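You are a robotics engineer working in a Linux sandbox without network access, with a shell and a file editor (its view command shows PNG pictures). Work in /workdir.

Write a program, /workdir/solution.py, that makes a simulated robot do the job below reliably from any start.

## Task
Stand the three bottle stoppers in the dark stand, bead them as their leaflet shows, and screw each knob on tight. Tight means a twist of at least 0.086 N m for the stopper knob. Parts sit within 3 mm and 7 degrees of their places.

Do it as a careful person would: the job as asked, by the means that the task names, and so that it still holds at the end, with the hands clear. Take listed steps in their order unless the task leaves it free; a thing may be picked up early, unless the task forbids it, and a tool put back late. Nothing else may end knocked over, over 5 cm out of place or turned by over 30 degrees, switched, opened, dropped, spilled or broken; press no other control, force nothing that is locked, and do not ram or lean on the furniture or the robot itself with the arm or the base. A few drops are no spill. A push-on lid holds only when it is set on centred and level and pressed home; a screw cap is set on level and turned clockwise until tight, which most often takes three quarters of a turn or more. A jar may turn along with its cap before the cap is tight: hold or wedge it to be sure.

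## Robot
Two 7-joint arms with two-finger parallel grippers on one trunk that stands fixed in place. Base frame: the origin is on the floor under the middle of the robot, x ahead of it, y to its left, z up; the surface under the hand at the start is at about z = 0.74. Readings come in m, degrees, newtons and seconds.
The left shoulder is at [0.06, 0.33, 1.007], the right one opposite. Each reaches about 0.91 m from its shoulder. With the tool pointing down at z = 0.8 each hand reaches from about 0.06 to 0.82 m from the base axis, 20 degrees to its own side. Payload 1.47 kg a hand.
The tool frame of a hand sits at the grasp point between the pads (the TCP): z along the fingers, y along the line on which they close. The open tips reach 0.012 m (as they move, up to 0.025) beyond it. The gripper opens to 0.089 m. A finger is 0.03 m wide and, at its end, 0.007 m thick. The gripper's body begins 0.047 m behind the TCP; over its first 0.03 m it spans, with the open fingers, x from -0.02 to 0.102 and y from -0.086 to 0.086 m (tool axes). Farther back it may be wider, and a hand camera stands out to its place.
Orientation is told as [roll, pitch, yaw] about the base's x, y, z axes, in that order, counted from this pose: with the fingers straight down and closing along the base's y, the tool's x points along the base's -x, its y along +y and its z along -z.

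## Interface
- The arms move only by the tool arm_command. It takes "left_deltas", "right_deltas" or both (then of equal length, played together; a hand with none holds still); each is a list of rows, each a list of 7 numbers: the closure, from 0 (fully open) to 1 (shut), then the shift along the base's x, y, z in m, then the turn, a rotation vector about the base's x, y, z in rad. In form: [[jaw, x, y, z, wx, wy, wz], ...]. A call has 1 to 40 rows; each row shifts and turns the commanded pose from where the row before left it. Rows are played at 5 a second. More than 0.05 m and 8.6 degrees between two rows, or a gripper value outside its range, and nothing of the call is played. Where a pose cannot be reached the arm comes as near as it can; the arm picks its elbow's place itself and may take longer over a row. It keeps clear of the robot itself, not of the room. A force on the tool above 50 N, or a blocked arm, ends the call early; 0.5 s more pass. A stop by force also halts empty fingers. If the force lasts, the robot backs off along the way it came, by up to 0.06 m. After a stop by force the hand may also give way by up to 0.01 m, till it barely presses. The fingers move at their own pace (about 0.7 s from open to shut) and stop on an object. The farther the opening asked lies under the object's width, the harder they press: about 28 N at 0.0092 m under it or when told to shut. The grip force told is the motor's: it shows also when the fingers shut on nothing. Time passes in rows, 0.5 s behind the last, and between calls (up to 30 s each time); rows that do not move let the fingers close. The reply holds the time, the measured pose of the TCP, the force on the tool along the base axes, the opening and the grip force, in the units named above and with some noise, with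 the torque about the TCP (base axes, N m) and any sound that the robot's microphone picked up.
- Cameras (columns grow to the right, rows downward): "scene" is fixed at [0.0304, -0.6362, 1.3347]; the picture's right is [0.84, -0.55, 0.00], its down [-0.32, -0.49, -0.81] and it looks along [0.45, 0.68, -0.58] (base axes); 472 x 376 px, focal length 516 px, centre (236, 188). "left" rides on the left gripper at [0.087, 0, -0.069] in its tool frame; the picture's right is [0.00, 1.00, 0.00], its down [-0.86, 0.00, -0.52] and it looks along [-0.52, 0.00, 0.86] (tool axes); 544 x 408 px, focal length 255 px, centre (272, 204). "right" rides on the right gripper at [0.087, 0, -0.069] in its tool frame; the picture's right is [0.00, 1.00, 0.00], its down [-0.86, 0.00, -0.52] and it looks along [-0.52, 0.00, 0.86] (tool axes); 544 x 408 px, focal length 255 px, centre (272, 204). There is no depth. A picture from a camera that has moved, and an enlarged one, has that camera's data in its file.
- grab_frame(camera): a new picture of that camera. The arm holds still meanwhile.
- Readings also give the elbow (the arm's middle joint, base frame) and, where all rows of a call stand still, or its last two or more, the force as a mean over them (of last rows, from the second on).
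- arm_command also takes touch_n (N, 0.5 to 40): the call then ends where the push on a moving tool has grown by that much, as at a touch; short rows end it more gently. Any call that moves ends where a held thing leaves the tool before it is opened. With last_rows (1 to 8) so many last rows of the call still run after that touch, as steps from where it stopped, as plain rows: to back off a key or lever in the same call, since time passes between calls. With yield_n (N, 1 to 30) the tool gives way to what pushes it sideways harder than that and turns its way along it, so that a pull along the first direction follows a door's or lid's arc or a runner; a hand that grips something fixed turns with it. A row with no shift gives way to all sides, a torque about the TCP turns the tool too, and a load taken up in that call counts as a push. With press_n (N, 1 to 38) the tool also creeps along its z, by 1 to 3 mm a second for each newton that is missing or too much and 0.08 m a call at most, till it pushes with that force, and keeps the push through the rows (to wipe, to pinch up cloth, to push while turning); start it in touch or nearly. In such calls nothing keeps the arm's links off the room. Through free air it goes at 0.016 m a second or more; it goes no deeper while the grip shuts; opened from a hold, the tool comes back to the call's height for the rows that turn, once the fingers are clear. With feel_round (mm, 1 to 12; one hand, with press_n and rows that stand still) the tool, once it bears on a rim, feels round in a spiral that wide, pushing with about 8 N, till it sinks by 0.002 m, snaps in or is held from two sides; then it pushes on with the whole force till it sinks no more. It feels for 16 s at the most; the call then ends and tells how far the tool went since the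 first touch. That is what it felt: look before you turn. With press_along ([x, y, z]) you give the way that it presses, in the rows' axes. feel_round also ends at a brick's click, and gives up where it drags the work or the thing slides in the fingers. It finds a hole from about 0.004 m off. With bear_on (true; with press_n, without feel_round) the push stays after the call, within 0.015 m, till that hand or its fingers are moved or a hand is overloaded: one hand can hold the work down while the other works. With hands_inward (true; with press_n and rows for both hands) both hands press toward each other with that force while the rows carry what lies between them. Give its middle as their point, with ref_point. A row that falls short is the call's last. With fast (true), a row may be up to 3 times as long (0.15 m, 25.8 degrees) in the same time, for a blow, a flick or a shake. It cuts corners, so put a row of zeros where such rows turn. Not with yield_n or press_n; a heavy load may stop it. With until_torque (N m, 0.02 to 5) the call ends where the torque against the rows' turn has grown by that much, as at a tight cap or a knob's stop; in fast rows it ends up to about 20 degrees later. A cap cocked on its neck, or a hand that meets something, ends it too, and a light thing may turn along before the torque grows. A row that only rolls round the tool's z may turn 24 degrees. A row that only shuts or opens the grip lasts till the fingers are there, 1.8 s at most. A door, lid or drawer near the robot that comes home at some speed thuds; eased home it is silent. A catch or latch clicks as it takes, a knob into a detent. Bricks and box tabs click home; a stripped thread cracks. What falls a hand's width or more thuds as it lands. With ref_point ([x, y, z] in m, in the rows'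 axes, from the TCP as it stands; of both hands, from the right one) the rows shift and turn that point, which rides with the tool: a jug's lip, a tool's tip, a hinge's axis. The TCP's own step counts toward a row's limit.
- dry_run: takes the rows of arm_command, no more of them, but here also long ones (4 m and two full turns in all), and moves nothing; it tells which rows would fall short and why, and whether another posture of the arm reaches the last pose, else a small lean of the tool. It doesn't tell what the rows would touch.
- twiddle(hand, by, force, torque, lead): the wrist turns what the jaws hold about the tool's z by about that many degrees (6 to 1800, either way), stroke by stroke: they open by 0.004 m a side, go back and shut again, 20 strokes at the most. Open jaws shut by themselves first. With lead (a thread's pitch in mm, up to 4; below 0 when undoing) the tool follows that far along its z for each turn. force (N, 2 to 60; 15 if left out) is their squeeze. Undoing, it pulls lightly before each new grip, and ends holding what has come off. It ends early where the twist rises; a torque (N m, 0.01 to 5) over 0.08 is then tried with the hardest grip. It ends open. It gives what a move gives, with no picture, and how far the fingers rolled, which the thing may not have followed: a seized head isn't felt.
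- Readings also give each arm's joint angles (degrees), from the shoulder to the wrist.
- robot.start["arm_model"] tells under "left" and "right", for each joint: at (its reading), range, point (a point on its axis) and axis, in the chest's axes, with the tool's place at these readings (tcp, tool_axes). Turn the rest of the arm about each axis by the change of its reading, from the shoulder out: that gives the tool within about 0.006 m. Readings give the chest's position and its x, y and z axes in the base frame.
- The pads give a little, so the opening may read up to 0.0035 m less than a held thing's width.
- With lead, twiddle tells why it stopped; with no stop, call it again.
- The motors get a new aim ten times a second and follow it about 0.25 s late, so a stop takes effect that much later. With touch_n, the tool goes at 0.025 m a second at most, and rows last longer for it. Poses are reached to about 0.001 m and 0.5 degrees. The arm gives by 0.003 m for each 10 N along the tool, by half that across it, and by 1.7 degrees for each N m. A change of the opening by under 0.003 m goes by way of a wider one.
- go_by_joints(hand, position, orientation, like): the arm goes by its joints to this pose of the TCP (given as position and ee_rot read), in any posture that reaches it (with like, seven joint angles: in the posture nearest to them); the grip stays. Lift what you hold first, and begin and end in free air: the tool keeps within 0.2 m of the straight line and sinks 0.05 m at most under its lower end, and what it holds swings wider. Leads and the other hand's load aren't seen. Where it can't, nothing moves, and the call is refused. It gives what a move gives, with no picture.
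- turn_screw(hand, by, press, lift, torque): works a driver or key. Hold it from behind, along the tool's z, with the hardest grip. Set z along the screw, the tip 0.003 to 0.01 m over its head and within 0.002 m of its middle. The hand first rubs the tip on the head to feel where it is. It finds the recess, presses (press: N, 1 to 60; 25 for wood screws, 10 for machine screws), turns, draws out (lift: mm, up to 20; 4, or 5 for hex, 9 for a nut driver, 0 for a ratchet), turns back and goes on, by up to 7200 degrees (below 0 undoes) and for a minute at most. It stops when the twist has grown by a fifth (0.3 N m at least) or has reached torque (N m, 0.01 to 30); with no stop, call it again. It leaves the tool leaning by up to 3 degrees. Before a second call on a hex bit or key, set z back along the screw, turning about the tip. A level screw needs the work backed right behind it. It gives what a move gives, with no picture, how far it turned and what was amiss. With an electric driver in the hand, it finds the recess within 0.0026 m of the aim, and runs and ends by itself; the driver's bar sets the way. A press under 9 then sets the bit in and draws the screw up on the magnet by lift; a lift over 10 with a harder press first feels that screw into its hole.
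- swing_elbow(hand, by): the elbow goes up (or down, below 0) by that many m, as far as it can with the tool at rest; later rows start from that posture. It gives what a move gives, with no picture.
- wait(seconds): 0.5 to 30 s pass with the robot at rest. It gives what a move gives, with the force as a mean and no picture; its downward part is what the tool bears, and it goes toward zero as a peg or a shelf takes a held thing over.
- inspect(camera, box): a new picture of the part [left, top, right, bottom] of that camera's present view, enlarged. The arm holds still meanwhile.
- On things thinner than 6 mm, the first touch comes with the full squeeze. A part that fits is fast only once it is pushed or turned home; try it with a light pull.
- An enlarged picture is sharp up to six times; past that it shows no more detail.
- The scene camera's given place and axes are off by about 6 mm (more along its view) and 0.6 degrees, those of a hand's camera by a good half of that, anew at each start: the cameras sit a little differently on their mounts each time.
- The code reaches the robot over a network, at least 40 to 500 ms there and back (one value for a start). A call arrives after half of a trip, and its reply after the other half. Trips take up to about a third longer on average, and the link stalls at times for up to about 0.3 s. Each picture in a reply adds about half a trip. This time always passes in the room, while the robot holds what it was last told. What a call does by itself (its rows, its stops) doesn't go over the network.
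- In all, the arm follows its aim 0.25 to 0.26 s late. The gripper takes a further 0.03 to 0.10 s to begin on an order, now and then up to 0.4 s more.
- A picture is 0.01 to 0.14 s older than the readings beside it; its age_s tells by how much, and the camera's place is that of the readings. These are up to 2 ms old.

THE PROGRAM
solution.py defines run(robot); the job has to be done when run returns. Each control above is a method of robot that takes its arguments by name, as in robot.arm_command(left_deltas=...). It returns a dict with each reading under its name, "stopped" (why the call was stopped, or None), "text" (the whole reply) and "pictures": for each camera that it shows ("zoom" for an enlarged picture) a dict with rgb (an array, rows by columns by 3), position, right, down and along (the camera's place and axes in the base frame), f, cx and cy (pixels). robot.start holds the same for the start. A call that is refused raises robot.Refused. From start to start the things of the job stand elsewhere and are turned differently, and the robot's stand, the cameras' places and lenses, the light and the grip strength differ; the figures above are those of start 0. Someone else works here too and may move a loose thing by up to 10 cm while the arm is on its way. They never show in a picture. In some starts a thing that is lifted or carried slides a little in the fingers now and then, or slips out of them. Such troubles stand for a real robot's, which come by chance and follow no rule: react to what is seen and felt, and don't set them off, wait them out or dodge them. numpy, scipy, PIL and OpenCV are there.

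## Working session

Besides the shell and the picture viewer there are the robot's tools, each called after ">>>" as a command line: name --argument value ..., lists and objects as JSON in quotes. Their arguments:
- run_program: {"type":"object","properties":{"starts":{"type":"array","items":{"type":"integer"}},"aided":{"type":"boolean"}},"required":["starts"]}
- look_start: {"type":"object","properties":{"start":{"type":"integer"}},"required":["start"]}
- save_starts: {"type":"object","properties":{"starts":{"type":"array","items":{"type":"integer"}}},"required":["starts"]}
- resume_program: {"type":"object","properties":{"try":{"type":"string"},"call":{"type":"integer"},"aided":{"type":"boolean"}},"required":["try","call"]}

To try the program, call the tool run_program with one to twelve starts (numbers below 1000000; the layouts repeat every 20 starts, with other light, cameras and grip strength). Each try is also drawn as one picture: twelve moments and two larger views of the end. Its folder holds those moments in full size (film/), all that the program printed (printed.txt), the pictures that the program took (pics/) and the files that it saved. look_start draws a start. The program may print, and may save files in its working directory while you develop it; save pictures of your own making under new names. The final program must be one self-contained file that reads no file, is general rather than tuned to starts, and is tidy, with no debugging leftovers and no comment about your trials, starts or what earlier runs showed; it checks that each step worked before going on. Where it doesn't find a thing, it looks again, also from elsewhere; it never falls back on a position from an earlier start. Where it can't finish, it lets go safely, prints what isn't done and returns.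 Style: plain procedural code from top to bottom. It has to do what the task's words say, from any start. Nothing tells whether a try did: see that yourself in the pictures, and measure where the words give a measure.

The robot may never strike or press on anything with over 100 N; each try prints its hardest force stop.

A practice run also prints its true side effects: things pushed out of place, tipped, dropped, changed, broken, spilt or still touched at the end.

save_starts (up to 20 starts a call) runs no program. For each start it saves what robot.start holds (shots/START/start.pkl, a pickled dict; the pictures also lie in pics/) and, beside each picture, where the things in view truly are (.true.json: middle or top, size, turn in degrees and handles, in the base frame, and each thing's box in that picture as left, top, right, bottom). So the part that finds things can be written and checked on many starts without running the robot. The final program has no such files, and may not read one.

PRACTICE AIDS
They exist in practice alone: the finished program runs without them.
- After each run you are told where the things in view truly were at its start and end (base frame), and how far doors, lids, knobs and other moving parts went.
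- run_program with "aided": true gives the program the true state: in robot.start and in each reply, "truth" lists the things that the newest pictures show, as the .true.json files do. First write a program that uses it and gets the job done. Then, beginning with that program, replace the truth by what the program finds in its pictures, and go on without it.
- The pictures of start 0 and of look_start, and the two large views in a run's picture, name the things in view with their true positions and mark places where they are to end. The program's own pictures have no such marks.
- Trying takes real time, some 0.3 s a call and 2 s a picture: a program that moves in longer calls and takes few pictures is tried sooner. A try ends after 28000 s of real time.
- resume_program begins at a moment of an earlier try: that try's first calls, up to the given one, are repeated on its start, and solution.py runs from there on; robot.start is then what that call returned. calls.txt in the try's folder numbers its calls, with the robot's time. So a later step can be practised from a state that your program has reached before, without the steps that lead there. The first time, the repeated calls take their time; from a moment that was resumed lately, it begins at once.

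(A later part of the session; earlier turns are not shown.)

```bash
cd /workdir && cat src/30_survey.py src/40_room.py
```

```text
# ---------------------------------------------------------------- finding things from above

def cell(place):
    """The row and column of a place on the map, which has a cell for each square millimetre."""
    index = np.round((np.asarray(place)[..., :2] - MAP_CORNER) * 1000).astype(int)
    return tuple(np.moveaxis(np.clip(index, 0, np.array(MAP_SIZE) - 1), -1, 0))


def map_places(height):
    rows, columns = np.indices(MAP_SIZE) / 1000
    return np.dstack([rows + MAP_CORNER[0], columns + MAP_CORNER[1], np.full(MAP_SIZE, height)])


def corners(block, margin=0.0):
    along = heading(block.yaw) * (block.length / 2 + margin)
    across = heading(block.yaw + 90) * (block.width / 2 + margin)
    return np.array([[*(block.centre + a * along + b * across)[:2], z]
                     for z in (TABLE, block.top) for a, b in ((1, 1), (1, -1), (-1, -1), (-1, 1))])


def from_above(pictures, height, names, blocks=()):
    """Maps at this height of the brightness and the named colours, each a mean over the pictures that show it."""
    total, count = np.zeros((1 + len(names), *MAP_SIZE), np.float32), np.zeros(MAP_SIZE, np.float32)
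    places = map_places(height)
    for picture in pictures:
        tone = tones(picture)
        seen = np.ones(tone.shape[:2], np.float32)
        for points in picture.hidden + [corners(block, 0.002) for block in blocks]:
            cv2.fillConvexPoly(seen, cv2.convexHull(project(picture, points).astype(np.int32)), 0)
        pixels = project(picture, places).astype(np.float32)
        count += sample(seen, pixels)
        for layer, values in zip(total, [tone[..., 2], *(likeness(tone, name) for name in names)]):
            layer += sample(seen * values, pixels)
    total /= np.where(count > 0.5, count, np.nan)
    return dict(zip(["light", *names], total))


def top_view(pictures, height, names, blocks):
    """The same maps, and one of how bare each cell is: mat, wood or cloth."""
    view = from_above(pictures, height, ["mat", "wood", "cloth", *names], blocks)
    return {**view, "bare": np.maximum.reduce([view["mat"], view["wood"], view["cloth"]])}


def around(image, inner, outer):
    """The mean of a map over a ring about each cell, its radii in mm, leaving out unseen cells."""
    distance = np.hypot(*(np.indices([2 * int(outer) + 1] * 2) - int(outer)))
    ring = ((distance >= inner) & (distance <= outer)).astype(np.float32)
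    seen = np.isfinite(image)
    layers = (np.where(seen, image, 0), seen)
    total, count = (cv2.filter2D(np.float32(layer), -1, ring / ring.sum()) for layer in layers)
    return total / np.maximum(count, 0.6)


def moved_map(image, by):
    return cv2.warpAffine(image, np.c_[np.eye(2), by[1::-1]], image.shape[::-1])


def circle_of(image, radius):
    """A map's values at twelve places on a circle about each cell, the lowest first."""
    smooth = around(image, 0, 3)
    values = np.empty((12, *MAP_SIZE), np.float32)
    for number in range(12):
        values[number] = moved_map(smooth, radius * heading(30 * number))
    values.sort(axis=0)
    return values


def peaks(response, least, height, **values):
    """A thing with these values, a centre and a score for each place where a map is highest."""
    found = np.argwhere((response == ndimage.maximum_filter(response, 15)) & (response > least))
    return [Record(centre=np.r_[MAP_CORNER + index / 1000, height], score=response[tuple(index)], **values)
            for index in found]


def find_block(pictures, block):
    """Place the stand or the holder where its colour is broken by three holes in a row, empty or not."""
    colour = from_above(pictures, block.top, [block.colour])[block.colour]
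    hole = circle_of(colour, 17)[:6].mean(0) - around(colour, 0, 9)
    likely = np.float32(np.exp(-(W.off_mat / 0.025) ** 2))
    found = []
    for yaw in block.yaw + np.arange(-90, 90):
        row = [moved_map(hole, side * block.spacing * 1000 * heading(yaw)) for side in (-1, 0, 1)]
        response = likely * (np.minimum.reduce(row) + sum(row) / 3) / 2
        found.append((response.max(), yaw, *np.unravel_index(response.argmax(), MAP_SIZE)))
    score, yaw, *index = max(found)
    if score < 0.15:
        raise Trouble(f"the {block.name} is not to be seen")
    block.centre, block.yaw = np.array([*(MAP_CORNER + np.array(index) / 1000), block.top]), yaw


def seat(block, number):
    """The top of the head of a stopper that stands in a hole of the stand or the holder."""
    return block.centre + (1 - number) * block.spacing * heading(block.yaw) + (HEAD_TOP - block.top) * UP


def patches(mask, width, least):
    """The connected parts of a mask that are this wide and have this many cells, each as a mask."""
    disc = cv2.getStructuringElement(cv2.MORPH_ELLIPSE, (width, width))
    labels, _ = ndimage.label(cv2.morphologyEx(np.uint8(mask), cv2.MORPH_OPEN, disc))
    return [labels == label for label, size in enumerate(np.bincount(labels.ravel())) if label and size >= least]


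def rectangle(mask, top):
    """The smallest block that stands on a mask."""
    middle, sides, yaw = cv2.minAreaRect(np.argwhere(mask).astype(np.float32))
    return Record(centre=np.array([*(MAP_CORNER + np.array(middle) / 1000), top]), top=top,
                  yaw=yaw + 90 * np.argmax(sides), length=max(sides) / 1000, width=min(sides) / 1000)


def post(centre, radius, top):
    return Record(centre=np.array(centre), yaw=0, length=2 * radius, width=2 * radius, top=top, round=True)


def put_on(heights, *blocks):
    """Raise a map of heights to the tops of these blocks."""
    for block in blocks:
        layer = np.zeros(MAP_SIZE, np.float32)
        if hasattr(block, "round"):
            cv2.circle(layer, cell(block.centre)[::-1], round(block.width * 500), float(block.top), -1)
        else:
            cv2.fillConvexPoly(layer, np.int32(cell(corners(block)[:4])[::-1]).T, float(block.top))
        np.maximum(heights, layer, out=heights)
    return heights


def covered(*blocks):
    """A mask of the cells on which these blocks stand."""
    return put_on(np.zeros(MAP_SIZE, np.float32), *blocks) > 0


def map_mat(pictures):
    green = patches(from_above(pictures, TABLE, ["mat"])["mat"] > 0.55, 9, 3000)
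    if not green:
        raise Trouble("the mat is not to be seen")
    W.mat = rectangle(np.any(green, axis=0), TABLE)
    W.off_mat = ndimage.distance_transform_edt(~covered(W.mat)) / 1000


def map_ground(view):
    """Map the heights of the pin boards, the leaflet and whatever else stands beside the mat."""
    W.ground = np.full(MAP_SIZE, TABLE, np.float32)

    wood = ndimage.binary_fill_holes((view["wood"] > np.maximum(view["mat"], 0.05)) & (W.off_mat == 0))
    for patch in patches(wood, 31, 8000):
        board = rectangle(patch, BOARD_TOP)
        pins = board.centre + PINS @ heading(board.yaw + np.array([0, 90]))
        put_on(W.ground, board, *(post(pin, 0.002, PIN_TOP) for pin in pins))

    bare = ndimage.binary_opening(view["bare"] > 0.6, iterations=2)
    for patch in patches(ndimage.binary_fill_holes(bare) & ~bare & (W.off_mat > 0.02), 9, 0):
        W.ground[patch] = CLUTTER_TOP

    x = map_places(TABLE)[..., 0]
    paper = ndimage.binary_closing(view["white"] > 0.45, iterations=3) & (x > corners(W.mat)[:, 0].max())
    last_seen = np.where(np.isfinite(view["white"]), x, corners(W.mat)[:, 0].max()).max(0)
    front = np.min([np.where(patch, x, 1).min(0) for patch in patches(paper, 3, 600)] + [last_seen], axis=0)
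    behind = x - ndimage.minimum_filter1d(front, 41)
    slope = np.minimum(TABLE + 0.02 + behind / np.tan(np.radians(LEAFLET_LEAN)), LEAFLET_TOP)
    W.leaflet = behind > 0
    W.ground = np.float32(np.where(W.leaflet, np.maximum(W.ground, slope), W.ground))


def likeliest(things, gap):
    """The things in the order of their scores, without those that are within a gap of a better one."""
    kept = []
    for thing in by_score(things):
        if all(np.linalg.norm((thing.centre - other.centre)[:2]) > gap for other in kept):
            kept.append(thing)
    return kept


def find_parts(pictures, floor, likely, blocks):
    """All that looks like a loose bead or knob on a floor, weighted by a map of where one is likely."""
    view = top_view(pictures, floor + 0.012, [*PARTS, "glaring gold", "stand"], blocks)
    view["gold"] = np.minimum(view["gold"] + view["glaring gold"] * (view["light"] > np.log(135)), 1)
    bare = np.maximum(view["bare"], view["stand"] * (floor > BOARD_TOP + 0.001))
    found = []
    for kind in PARTS:
        radius = SHAPE[kind].radius * 1000
        response = around(view[kind], 0, 0.85 * radius) - circle_of(view[kind], radius + 6)[-4:].mean(0)
        response *= np.clip(1.6 * around(bare, radius + 3, radius + 7), 0, 1)
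        if kind in GREY:
            light = view["light"]
            brighter = around(light, 0.4 * radius, 0.85 * radius) - around(light, radius + 3, radius + 9)
            response *= 0.75 + 0.25 * np.tanh((brighter - 0.15) / 0.1) * (1 if kind == "white" else -1)
        found += peaks(response * likely, 0.12, np.min(floor) + 0.012, kind=kind, axis=UP)
    return likeliest(found, 0.014)


def find_grey_patches(pictures, blocks):
    """All that looks like a fallen stopper, on the mat or on what stands there."""
    found = []
    for height in TABLE + np.array([0.012, 0.028, 0.044, 0.06]):
        grey = from_above(pictures, height, ["knob"], blocks)["knob"]
        response = around(grey, 0, 12) * around(grey, 12, 25) - 3 * around(grey, 40, 55) ** 2
        found += peaks(response * (W.off_mat == 0), 0.005, height)
    return likeliest(found, 0.03)


# ---------------------------------------------------------------- keeping clear of things

LEVELS = TABLE + np.array([0, 1, 5, 10, 13, 17, 21, 25, 30, 36, 44, 52.3, 58, 67,
                           80, 100, 128, 140, 170, 210, 260, 321]) / 1000


def posts(thing):
    """Upright cylinders that enclose a loose part, or a stopper with all that is on it."""
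    if thing.kind == "stopper":
        return [post(thing.centre, 0.014, stack_top(thing)), post(thing.centre, 0.009, ROD_TIP + 0.01 * thing.capped)]
    shape = SHAPE[thing.kind]
    radius = shape.radius if lean(thing.kind, thing.axis) < 7 else np.hypot(*shape.profile.T).max()
    return [post(thing.centre, radius, thing.centre[2] + extent(shape, thing.axis[2]))]


def map_room(without=None):
    """For each level, map how far every cell is from the nearest thing that rises to that level."""
    blocks = [block for thing in W.things if thing is not without for block in posts(thing)]
    heights = put_on(W.ground.copy(), W.stand, W.holder, *blocks)
    W.room = np.array([np.float16(cv2.distanceTransform(np.uint8(heights < level), cv2.DIST_L2, 5).clip(0, 200))
                       for level in LEVELS])


def room_at(points, radius=0.0):
    """How far balls of this radius about the points could move sideways before they meet something."""
    level = np.maximum(np.searchsorted(LEVELS, points[..., 2] - radius, "right") - 1, 0)
    return np.float32(W.room[(level, *cell(points))]) / 1000 - radius


def hand_balls(narrow, wide):
    """Balls (x, y, z, radius) in the tool frame that stand for a hand whose fingers move between two openings."""
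    inner, outer = narrow / 2, wide / 2
    groups = [(np.linspace(-PAD, PAD, 7), np.linspace(inner, outer + 0.007, 4), [TIP_REACH], [0]),
              ([-PAD, PAD], [inner, outer + 0.007], [0.017, 0.009, 0, -0.008, -0.015], [0]),
              ([-0.009, 0, 0.009], [outer + 0.013], [0.017, 0.005, -0.01], [0]),
              ([-0.012, 0, 0.012], [outer + 0.011], [-0.025], [0.006]),
              ([-0.012, 0, 0.012], [outer + 0.03], [-0.037], [0.006]),
              ([-0.012, 0, 0.012], [outer + 0.048], [-0.049], [0.006]),
              ([-0.008, 0.008], [0.008, 0.026, 0.045], [-0.06, -0.08], [0.014]),
              ([-0.012, 0.012], [0.012, 0.035], [-0.105, -0.13], [0.027]),
              ([-0.043], [0.009], [-0.09, -0.112], [0.014]),
              ([0.045, 0.067, 0.09], [0.008], [-0.088], [0.023]),
              ([0.055], [0], [-0.115], [0.014]),
              ([0], [0], [-0.17, -0.21, -0.25, -0.29], [0.056])]
    half = np.concatenate([combinations(*group).T for group in groups])
    return np.concatenate([half, half * [1, -1, 1, 1]])


def present_balls(hand):
    """The balls of a hand as it is now, with what it holds."""
    held = W.arm[hand].held
    balls = hand_balls(opening(hand), opening(hand))
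    if held is None:
        return balls
    profile = (CONE_AND_HEAD if held.thing.kind == "stopper" else SHAPE[held.thing.kind]).profile
    return np.r_[balls, np.c_[held.centre + np.outer(profile[:, 1], held.axis), 0.6 * profile[:, 0]]]


def clearance(balls, places, frames):
    """For each pose of a hand, the least room that any of its balls has."""
    batches = [slice(first, first + 500) for first in range(0, len(places), 500)]
    middles = (places[batch, None] + balls[:, :3] @ frames[batch].transpose(0, 2, 1) for batch in batches)
    return np.concatenate([room_at(points, balls[:, 3]).min(1) for points in middles])


def crowding(clear, enough):
    """A cost for clearances: one for each millimetre that is missing, and infinite where there is none."""
    return np.where(clear > 0.0005, 1000 * np.maximum(enough - clear, 0), np.inf)


def route(hand, place, yaw, pitch, approach=np.zeros(3)):
    """A clear way up, across and down to where a last straight approach to a pose begins; None if there is none."""
    arm = W.arm[hand]
    yaw = wrist_yaw(hand, place, yaw)
    ends = [(arm.place, arm.yaw, arm.pitch), (place - approach, yaw, pitch)]
    balls, ways = present_balls(hand), []
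    for rise, *backs in itertools.product((0, 0.04, 0.08), (0, 0.04, 0.12), (0, 0.04, 0.12)):
        tops = [(np.r_[at[:2] - back * unit((at - W.shoulder[hand])[:2]), max(at[2], CRUISE + rise)], *angles)
                for (at, *angles), back in zip(ends, backs)]
        poses = [top for top, end in zip(tops, ends) if np.linalg.norm(top[0] - end[0]) > 0.005] + ends[1:]
        places, yaws, pitches = path(hand, poses, 0.008, 4)
        frames = axes(yaws, pitches)
        clear = clearance(balls, places, frames)
        rising = np.linalg.norm((places - arm.place)[:, :2], axis=1) < 0.003
        if (rising | ((clear > 0) & (stretch(hand, places, frames) < 0.637))).all():
            ways.append(((np.maximum(0.015 - clear, 0) ** 2).sum() + 0.001 * (rise + sum(backs)), poses))
    for _, poses in sorted(ways, key=lambda way: way[0])[:2]:
        rows = rows_to(hand, [*poses, (place, yaw, pitch)], 0.15, 25)
        if "fall short" not in W.robot.dry_run(**{hand + "_deltas": rows})["text"]:
            return poses
    return None


def go_to_best(hand, cost, places, yaws, pitches, approach=np.zeros(3)):
    """Go to where the approach to the cheapest reachable one of these poses begins, and return its number.

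    Each failed try of the present step adds more chance to the choice, so that the next one differs.
    """
    yaws, pitches = np.broadcast_arrays(yaws, pitches)
    approach = np.broadcast_to(approach, places.shape)
    cost = cost + strain(hand, places, yaws, pitches) + 0.006 * np.abs(wrist_yaw(hand, places, yaws) - W.arm[hand].yaw)
    for angles in (2 * yaws, 9 * pitches):
        cost += 1.5 * W.failures * np.cos(np.radians(angles + W.random.uniform(0, 360)))
    for _ in range(12):
        best = np.argmin(cost)
        if not np.isfinite(cost[best]):
            break
        poses = route(hand, places[best], yaws[best], pitches[best], approach[best])
        if poses:
            W.arm[hand].parked = False
            go(hand, *poses)
            return best
        cost[(np.abs(wrap(yaws - yaws[best])) < 12) & (pitches == pitches[best])] = np.inf
    raise Trouble("no clear pose is in reach")


def rest_place(hand):
    return np.array([0.33, SIDE[hand] * 0.42, 1.1])


def take_rest_posture(hand):
    """Put an arm that is high in free air into its rest posture. From a flipped wrist it goes there in stages."""
    arm, place, joints = W.arm[hand], rest_place(hand), np.array([SIDE[hand] * 20, -35, 0, 125, 0, 90, 0])
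    try:
        go_by_joints(hand, place, axes(180), joints)
    except W.robot.Refused:
        for stage in np.linspace(W.now[hand + "_joint angles"], joints, 7)[1:]:
            go_by_joints(hand, *tool_at(hand, stage), stage)
        go_by_joints(hand, place, axes(180), joints)
    arm.yaw, arm.parked = wrist_yaw(hand, place, arm.yaw), True


def park(hand):
    """Take a hand out of the way."""
    arm, place = W.arm[hand], rest_place(hand)
    if not arm.parked:
        straight_up = [(np.r_[arm.place[:2], 1.0], arm.yaw, arm.pitch), (place, wrist_yaw(hand, place, 180), 0)]
        stopped = play(hand, rows_to(hand, route(hand, place, 180, 0) or straight_up, 0.04, 8))
        if arm.place[2] < 0.98:
            raise Trouble(stopped)
        take_rest_posture(hand)


def make_way(hand):
    """Park the other hand, and this one too if its arm has wound itself far from the rest posture."""
    park(OTHER[hand])
    joints = W.now[hand + "_joint angles"]
    if max(abs(joints[0]), abs(joints[2])) > 60 or joints[5] < 15:
        park(hand)


def look(hand, place, radius, slant, yaw=None):
    """Take a picture of a place with the camera slanting by this angle, from near the given or the present yaw."""
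    wish = W.arm[hand].yaw if yaw is None else wrist_yaw(hand, place, yaw)
    yaws, off_fingers, heights = combinations(wish + np.arange(0, 360, 15), (0, 15, 30), (CRUISE, CRUISE + 0.05))
    pitches = off_fingers - slant
    frames = axes(yaws, pitches)
    above = heights + (frames @ CAMERA_AT)[:, 2] - place[2]
    lenses = place + above[:, None] * (UP - heading(yaws) * np.tan(np.radians(slant)))
    places = lenses - frames @ CAMERA_AT
    sight = room_at(place + (lenses - place)[:, None] * np.linspace(0.1, 0.8, 30)[:, None]).min(1)
    cost = crowding(clearance(present_balls(hand), places, frames), 0.02) + 1000 * np.maximum(0.016 - sight, 0)
    cost += 0.05 * np.abs(wrist_yaw(hand, places, yaws) - wish) + 0.2 * np.abs(pitches) + 60 * (heights - CRUISE)
    go_to_best(hand, cost, places, yaws, pitches)
    return snap_at(hand, place, radius)
```

```bash
cd /workdir && cat src/50_locate.py src/60_pick.py
```

```text
# ---------------------------------------------------------------- knowing where things are

def overviews():
    """Pictures from high above that cover the work place. Both hands begin and end parked."""
    pictures = []
    for hand, rows in (("right", (-0.24, -0.07)), ("left", (0.28, 0.1))):
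        arm = W.arm[hand]
        arm.jaw = arm.jaw if arm.held else 0
        for x, y in ((0.31, rows[0]), (0.58, rows[0]), (0.58, rows[1]), (0.31, rows[1])):
            lens = np.array([x, y, 1.14]) + W.failures * W.random.uniform(-1, 1, 3) * [0.01, 0.01, 0]
            place = lens - axes(180, 17) @ CAMERA_AT
            go(hand, (place, wrist_yaw(hand, place, 180), 17))
            pictures.append(snap(hand, np.tile(W.view[hand].size, 2) * [0.193, 0, 0.807, 0.613]))
            if arm.held:
                load = combinations((-0.017, 0.017), (-0.024, 0.024), (0, present_balls(hand)[:, 2].max() + 0.005)).T
                pictures[-1].hidden = [place + load @ arm.axes.T]
        go(hand, (rest_place(hand), wrist_yaw(hand, rest_place(hand), 180), 0))
        take_rest_posture(hand)
    return pictures


def survey(pictures):
    """Find the stand, the stoppers, the loose parts and what stands about them."""
    map_mat(pictures)
    find_block(pictures, W.stand)
    find_block(pictures, W.holder)
    stoppers = [stopper for stopper in W.stoppers if carrier(stopper) is None]
    for stopper in stoppers:
        stopper.centre, stopper.axis = seat(W.stand if stopper.placed else W.holder, stopper.number), UP

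    rods = [block for stopper in stoppers for block in posts(stopper)]
    blocks = [W.stand, W.holder, *rods]
    map_ground(top_view(pictures, TABLE + 0.011, ["white"], blocks))
    likely = np.exp(-(W.off_mat / 0.12) ** 2) * ~ndimage.binary_dilation(W.leaflet, iterations=4)
    W.things = stoppers + find_parts(pictures, np.minimum(W.ground, BOARD_TOP), likely, blocks)
    if W.failures:
        holes = [post(seat(block, number), 0.013, 1) for block in (W.stand, W.holder) for number in range(3)]
        W.things += find_parts(pictures, STAND.top, 0.7 * (covered(W.stand, W.holder) & ~covered(*holes)), rods)
    map_room()


def calibrate(hand, pictures):
    """Measure how a hand's camera sits on its mount, and where the stand is, from the stand's three holes."""
    middle = wrist_middle(hand, W.stand.centre)
    pictures = [picture for picture in pictures if picture.hand == hand]
    for turn, slant in ((-130, 30), (-45, 20), (45, 30), (130, 20)):
        pictures.append(look(hand, W.stand.centre, 0.07, slant, middle + turn))
    park(hand)

    def holes(x, y, yaw):
        return np.array([x, y, STAND.top - 0.0008]) + np.outer([-1, 0, 1], STAND.spacing * heading(yaw))

    guess = np.r_[np.zeros(6), W.stand.centre[:2], W.stand.yaw]
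    sightings = []
    for picture, (number, hole) in itertools.product(pictures, enumerate(holes(*guess[6:]))):
        pixel = project(picture, hole)
        if (pixel > 30).all() and (pixel < np.array(picture.rgb.shape[1::-1]) - 30).all():
            seen = fit(HOLE, [picture], hole, [UP], [0.012, 0.012, 0])
            sightings += [(picture, number, project(picture, seen.centre))] * int(seen.score > 0.1)

    def misses(values):
        W.mount[hand] = values[:6]
        places = holes(*values[6:])
        pixels = [(project(picture, places[number]) - pixel) / picture.f for picture, number, pixel in sightings]
        return np.r_[200 * np.ravel(pixels), 0.15 * values[:6] / np.repeat([0.003, 0.006], 3)]

    best = least_squares(misses, guess, x_scale=[0.001] * 8 + [1], loss="soft_l1", f_scale=0.2).x
    if len(sightings) < 8 or np.median(np.abs(misses(best))) > 0.5:
        W.mount[hand] = np.zeros(6)
        raise Trouble("the holes of the stand are not where they seemed to be")
    W.stand.centre[:2], W.stand.yaw = best[6:8], best[8]


def directions(count, kind):
    """Evenly spread directions for the axis of a part; a bead needs only the upper half."""
    rise = 1 - 2 * (np.arange(count if kind == "knob" else count // 2) + 0.5) / count
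    return [UP, *(np.sqrt(1 - rise ** 2)[:, None] * heading(137.508 * np.arange(len(rise))) + np.outer(rise, UP))]


def rest_pose(kind, pictures, near):
    """How a part of this kind lies near a place."""
    shape = SHAPE[kind]
    rough = fit(shape, pictures, near, directions(24, kind), 0.007, 8)
    pose = fit(shape, pictures, rough.centre, directions(160, kind), 0.002, 6)
    pose.kind = kind
    return pose


def examine(hand, part):
    """Look closely at a loose part and settle its kind and pose. Returns whether it is there."""
    map_room(part)
    near = plumb(part, (STAND.top if part.centre[2] > STAND.top else TABLE + 0.005) + SHAPE[part.kind].height / 2)
    kinds = GREY if part.kind in GREY else (part.kind,)
    pictures = [look(hand, near, 0.03, slant) for slant in (0, 30)]
    poses = [rest_pose(kind, pictures, near) for kind in kinds]
    pose = max(poses, key=lambda pose: pose.score + 0.05 * (pose.kind == "knob"))
    if lean(pose.kind, pose.axis) >= 7 or pose.score < SURE[pose.kind]:
        yaw = W.arm[hand].yaw
        pictures += [look(hand, near, 0.03, 45, yaw + turn) for turn in (100, -100)]
        poses = [rest_pose(kind, pictures, near) for kind in kinds]
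        pose = max(poses, key=lambda pose: pose.score + 0.05 * (pose.kind == "knob"))
    if pose.score < SURE[pose.kind] / (2 if W.off_mat[cell(near)] < 0.05 else 1):
        return False

    part.kind, part.centre, part.axis = pose.kind, pose.centre, UP if lean(pose.kind, pose.axis) < 7 else pose.axis
    resting = np.array([TABLE, BOARD_TOP, STAND.top]) + extent(SHAPE[part.kind], -part.axis[2])
    if np.abs(resting - part.centre[2]).min() < 0.003:
        part.centre[2] = resting[np.abs(resting - part.centre[2]).argmin()]
    own_patch = np.linalg.norm(map_places(part.centre[2]) - part.centre, axis=2) < 0.024
    W.ground[own_patch & (W.ground == np.float32(CLUTTER_TOP))] = TABLE
    map_room(part)
    return True


def locate(kind, shape, picture, centre, axis, slack):
    """Where a thing is in one picture, near where it should be."""
    seen = fit(shape, [picture], centre, [axis], slack)
    if seen.score < SURE[kind] / 2:
        raise Trouble(f"the {kind} is not where it should be")
    return seen.centre


def find_stopper(hand, stopper):
    """Look at a stopper and settle its place."""
    map_room(stopper)
    picture = look(hand, stopper.centre + 0.025 * stopper.axis, 0.045, 30)
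    stopper.centre = locate("stopper", upper_end(stopper), picture, stopper.centre, stopper.axis, [0.009, 0.009, 0])


def nearer_hand(thing):
    return min(HANDS, key=lambda hand: np.linalg.norm(thing.centre - W.shoulder[hand]))


def find_fallen_stopper(stopper):
    """Look closely at what might be a stopper that lies about, until one is found, and settle its pose."""
    rods = [block for other in W.stoppers if other is not stopper for block in posts(other)]
    about_middle = turned(1000 * CONE_AND_HEAD.profile + [0, 20], CONE_AND_HEAD.creases)
    ways = -axes(*combinations(range(0, 360, 10), (55, 77, 92)))[..., 2]
    for patch in find_grey_patches(overviews(), rods)[:3]:
        hand = nearer_hand(patch)
        make_way(hand)
        yaw = wrist_middle(hand, patch.centre)
        pictures = [look(hand, patch.centre, 0.07, slant, yaw + turn)
                    for turn, slant in ((-110, 30), (0, 15), (110, 30))]
        seen = fit(about_middle, pictures, patch.centre, ways, 0.02, 3)
        if seen.score > 0.4 * SURE["stopper"]:
            stopper.centre, stopper.axis = seen.centre + 0.02 * seen.axis, seen.axis
            spine = stopper.centre + np.outer(np.linspace(-0.06, 0.06, 25), stopper.axis)
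            W.things = [thing for thing in W.things
                        if thing.kind not in GREY or cdist([thing.centre[:2]], spine[:, :2]).min() > 0.011]
            return
    raise Trouble("the stopper is nowhere to be seen")


def seek_stopper(stopper):
    """Find a stopper that may have slipped: in its hole of the stand or of the holder, or else lying about."""
    for block in (W.stand, W.holder):
        stopper.centre, stopper.placed = seat(block, stopper.number), block is W.stand
        make_way(nearer_hand(stopper))
        try:
            find_stopper(nearer_hand(stopper), stopper)
            return
        except Trouble:
            park(nearer_hand(stopper))
    find_fallen_stopper(stopper)


# ---------------------------------------------------------------- picking up and setting down

PITCHES = np.arange(-30, 61, 10)


def pad_below(frames, points):
    """How far the lowest corner of the fingers is below these points of the tool."""
    x_rise, z_rise = frames[..., 2, 0], frames[..., 2, 2]
    return np.abs(x_rise) * PAD + x_rise * points[..., 0] - z_rise * (TIP_REACH - points[..., 2])


def righting(part, pitches, points, in_hand):
    """For grips on a part: the pitch at which to set it down again, as upright as can be, and a cost for that."""
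    later = np.arange(-35, 66, 5)
    frames = axes(0, later)
    then = apply(frames, in_hand[:, None])
    left = lean(part.kind, then)
    drop = np.maximum(pad_below(frames, points[:, None]) + 0.001 - extent(SHAPE[part.kind], -then[..., 2]), 0)
    halfway = (lean(part.kind, part.axis) > 120) & (left < 115)
    cost = np.select([left < 12, halfway], [10 + 0.3 * left, 22], 35 + 0.1 * np.abs(later - pitches[:, None]))
    cost += np.where(drop < 0.007, 1000 * drop, np.inf)
    return later[cost.argmin(1)], cost.min(1)


def grips(hand, part, stopper):
    """The ways in which a hand might grip a part that is meant for this stopper, as arrays, with their costs."""
    shape, upright = SHAPE[part.kind], lean(part.kind, part.axis) < 7
    pitch, aside, deep = combinations(PITCHES[:7] if upright else PITCHES, np.array([0, 4, -4, 8, -8, 11, -11]) / 1000,
                                      (0.0015, 0.003, 0.005, 0.007))
    point = np.c_[aside, 0 * aside, TIP_REACH - deep]
    serving = {either: serving_cost(either, part.kind, stopper) for either in HANDS}

    # A direct grip takes the part to the stopper; any other one first sets it down in a better pose.
    fit_to_serve = upright and serving[hand] < serving[OTHER[hand]] + 6
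    direct = fit_to_serve & ((part.kind != "knob") | ((pitch == 0) & (aside == 0)))
    map_room(part)
    found = []
    for yaw, gap in itertools.product(bearing(part.axis) + np.arange(0, 360, 10 if upright else 30), (0.005, 0.0025)):
        frames = axes(yaw, pitch)
        across = heading(yaw + 90) @ part.axis
        width = extent(shape, across) + extent(shape, -across)
        place = part.centre - apply(frames, point)
        later, after = righting(part, pitch, point, part.axis @ frames)
        cost = np.where(direct, serving[hand], after + min(serving.values()))
        cost += crowding(clearance(hand_balls(width, width + 2 * gap), place, frames), 0.007) + 0.02 / gap
        cost += 0.012 / deep + 250 * np.abs(aside) + 0.15 * np.abs(pitch) * upright
        cost += 12 * abs(across) * (1 - abs(across))
        found.append(np.broadcast_arrays(cost, yaw, pitch, later, width, gap, direct) + (place, point))
    names = ("cost", "yaw", "pitch", "later", "width", "gap", "direct", "place", "point")
    return Record(**dict(zip(names, map(np.concatenate, zip(*found)))))


def best_hand(part, stopper):
    """The hand that can best grip a part that is meant for this stopper."""
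    costs = {}
    for hand in HANDS:
        ways = grips(hand, part, stopper)
        costs[hand] = min((ways.cost + strain(hand, ways.place, ways.yaw, ways.pitch)).min(), 100)
        costs[hand] += 10 * np.linalg.norm(part.centre - W.shoulder[hand])
        costs[hand] += 2 * W.arm[hand].parked + W.failures * W.random.uniform()
    return min(HANDS, key=costs.get)


def grip(hand, thing, width, point, spot, lift):
    """From this far above: check a thing's place, grip this spot of it with a point of the tool, and lift it."""
    arm = W.arm[hand]
    picture = snap_at(hand, thing.centre, 0.025)
    thing.centre = locate(thing.kind, SHAPE[thing.kind], picture, thing.centre, thing.axis, [0.004, 0.004, 0])
    target = thing.centre + spot
    settle(hand, target + lift * UP, point)
    shift(hand, -(lift - 0.003) * UP, 0.005, touch_n=4) or settle(hand, target, point, touch_n=4)
    place, frame = tool(hand)
    wide = opening(hand)
    if np.linalg.norm(place + frame @ point - target) < 0.0025:
        set_fingers(hand, 0)
        if abs(opening(hand) - width) < 0.0022:
            place, frame = tool(hand)
            arm.held = Record(thing=thing, width=width, point=point, pitch=arm.pitch,
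                              centre=(thing.centre - place) @ frame * [1, 0, 1], axis=thing.axis @ frame)
            W.things.remove(thing)
        else:
            set_fingers(hand, wide)
    shift(hand, lift * UP, 0.01)
    if arm.held is None:
        raise Trouble("the fingers did not get hold of it")


def let_go(hand, lift):
    """Open the fingers a little and draw them up."""
    set_fingers(hand, W.arm[hand].held.width + 0.01)
    shift(hand, lift * UP, 0.01)


def set_down(hand, pitch):
    """Set the held part on a free spot of the mat, with the hand at this pitch, so that it is easy to grip next."""
    held = W.arm[hand].held
    part, shape, then = held.thing, SHAPE[held.thing.kind], axes(0, pitch) @ held.axis
    map_room()
    height = max(extent(shape, -then[2]), pad_below(axes(0, pitch), held.centre) + 0.0012)
    spots = map_places(TABLE + height)[::15, ::15].reshape(-1, 3)
    on_mat = (spots - W.mat.centre) @ heading(W.mat.yaw + np.array([0, 90])).T
    inside = (np.abs(on_mat) < np.array([W.mat.length, W.mat.width]) / 2 - 0.03).all(1)
    spots = spots[inside & (room_at(spots * [1, 1, 0] + (TABLE + 0.002) * UP) > 0.024)]
    index, yaws = combinations(range(len(spots)), range(0, 360, 15))
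    spots, frames = spots[index.astype(int)], axes(yaws, pitch)
    places = spots - frames @ held.centre
    balls = hand_balls(held.width, held.width + 0.01)
    cost = crowding(clearance(balls, places, frames), 0.02) + 20 * np.linalg.norm(spots - W.stand.centre, axis=1)
    lying = lean(part.kind, then) > 20
    next_yaws, next_pitch = (bearing(frames @ held.axis), 60) if lying else (yaws, 0)
    next_frames = axes(next_yaws, next_pitch)
    next_places = spots * [1, 1, 0] + (TABLE + 0.01) * UP - next_frames @ [-0.008 * lying, 0, TIP_REACH - 0.003]
    next_cost = crowding(clearance(balls, next_places, next_frames), 0.015)
    cost += np.minimum(next_cost + strain(hand, next_places, next_yaws, next_pitch), 30)

    best = go_to_best(hand, cost, places, yaws, pitch, -0.03 * UP)
    settle(hand, spots[best] + 0.03 * UP, held.centre)
    shift(hand, -0.022 * UP, 0.005, touch_n=3) or shift(hand, -0.009 * UP, 0.001, touch_n=2)
    part.centre, part.axis = spots[best], UP
    W.things.append(part)
    let_go(hand, 0.035)


def fetch(kind, stopper):
    """Get an upright part of this kind into a hand that can put it on the stopper, and return that hand."""
    parts = [part for part in W.things if part.kind in (GREY if kind in GREY else (kind,))]
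    for part in sorted(parts, key=lambda part: -part.score - 0.15 * (part.kind == kind)):
        for _ in range(5):
            hand = best_hand(part, stopper)
            make_way(hand)
            there = examine(hand, part)
            if not there and not W.failures:
                raise Trouble("it is not where it was seen")
            if not there or part.kind != kind:
                break
            if best_hand(part, stopper) != hand:
                hand = OTHER[hand]
                make_way(hand)
                examine(hand, part)
            ways = grips(hand, part, stopper)
            set_fingers(hand, (ways.width + 2 * ways.gap)[ways.cost.argmin()])
            best = go_to_best(hand, ways.cost, ways.place, ways.yaw, ways.pitch, -0.032 * UP)
            set_fingers(hand, (ways.width + 2 * ways.gap)[best])
            grip(hand, part, ways.width[best], ways.point[best], 0, 0.032)
            if ways.direct[best]:
                return hand
            set_down(hand, ways.later[best])
    raise Trouble("none was found")
```

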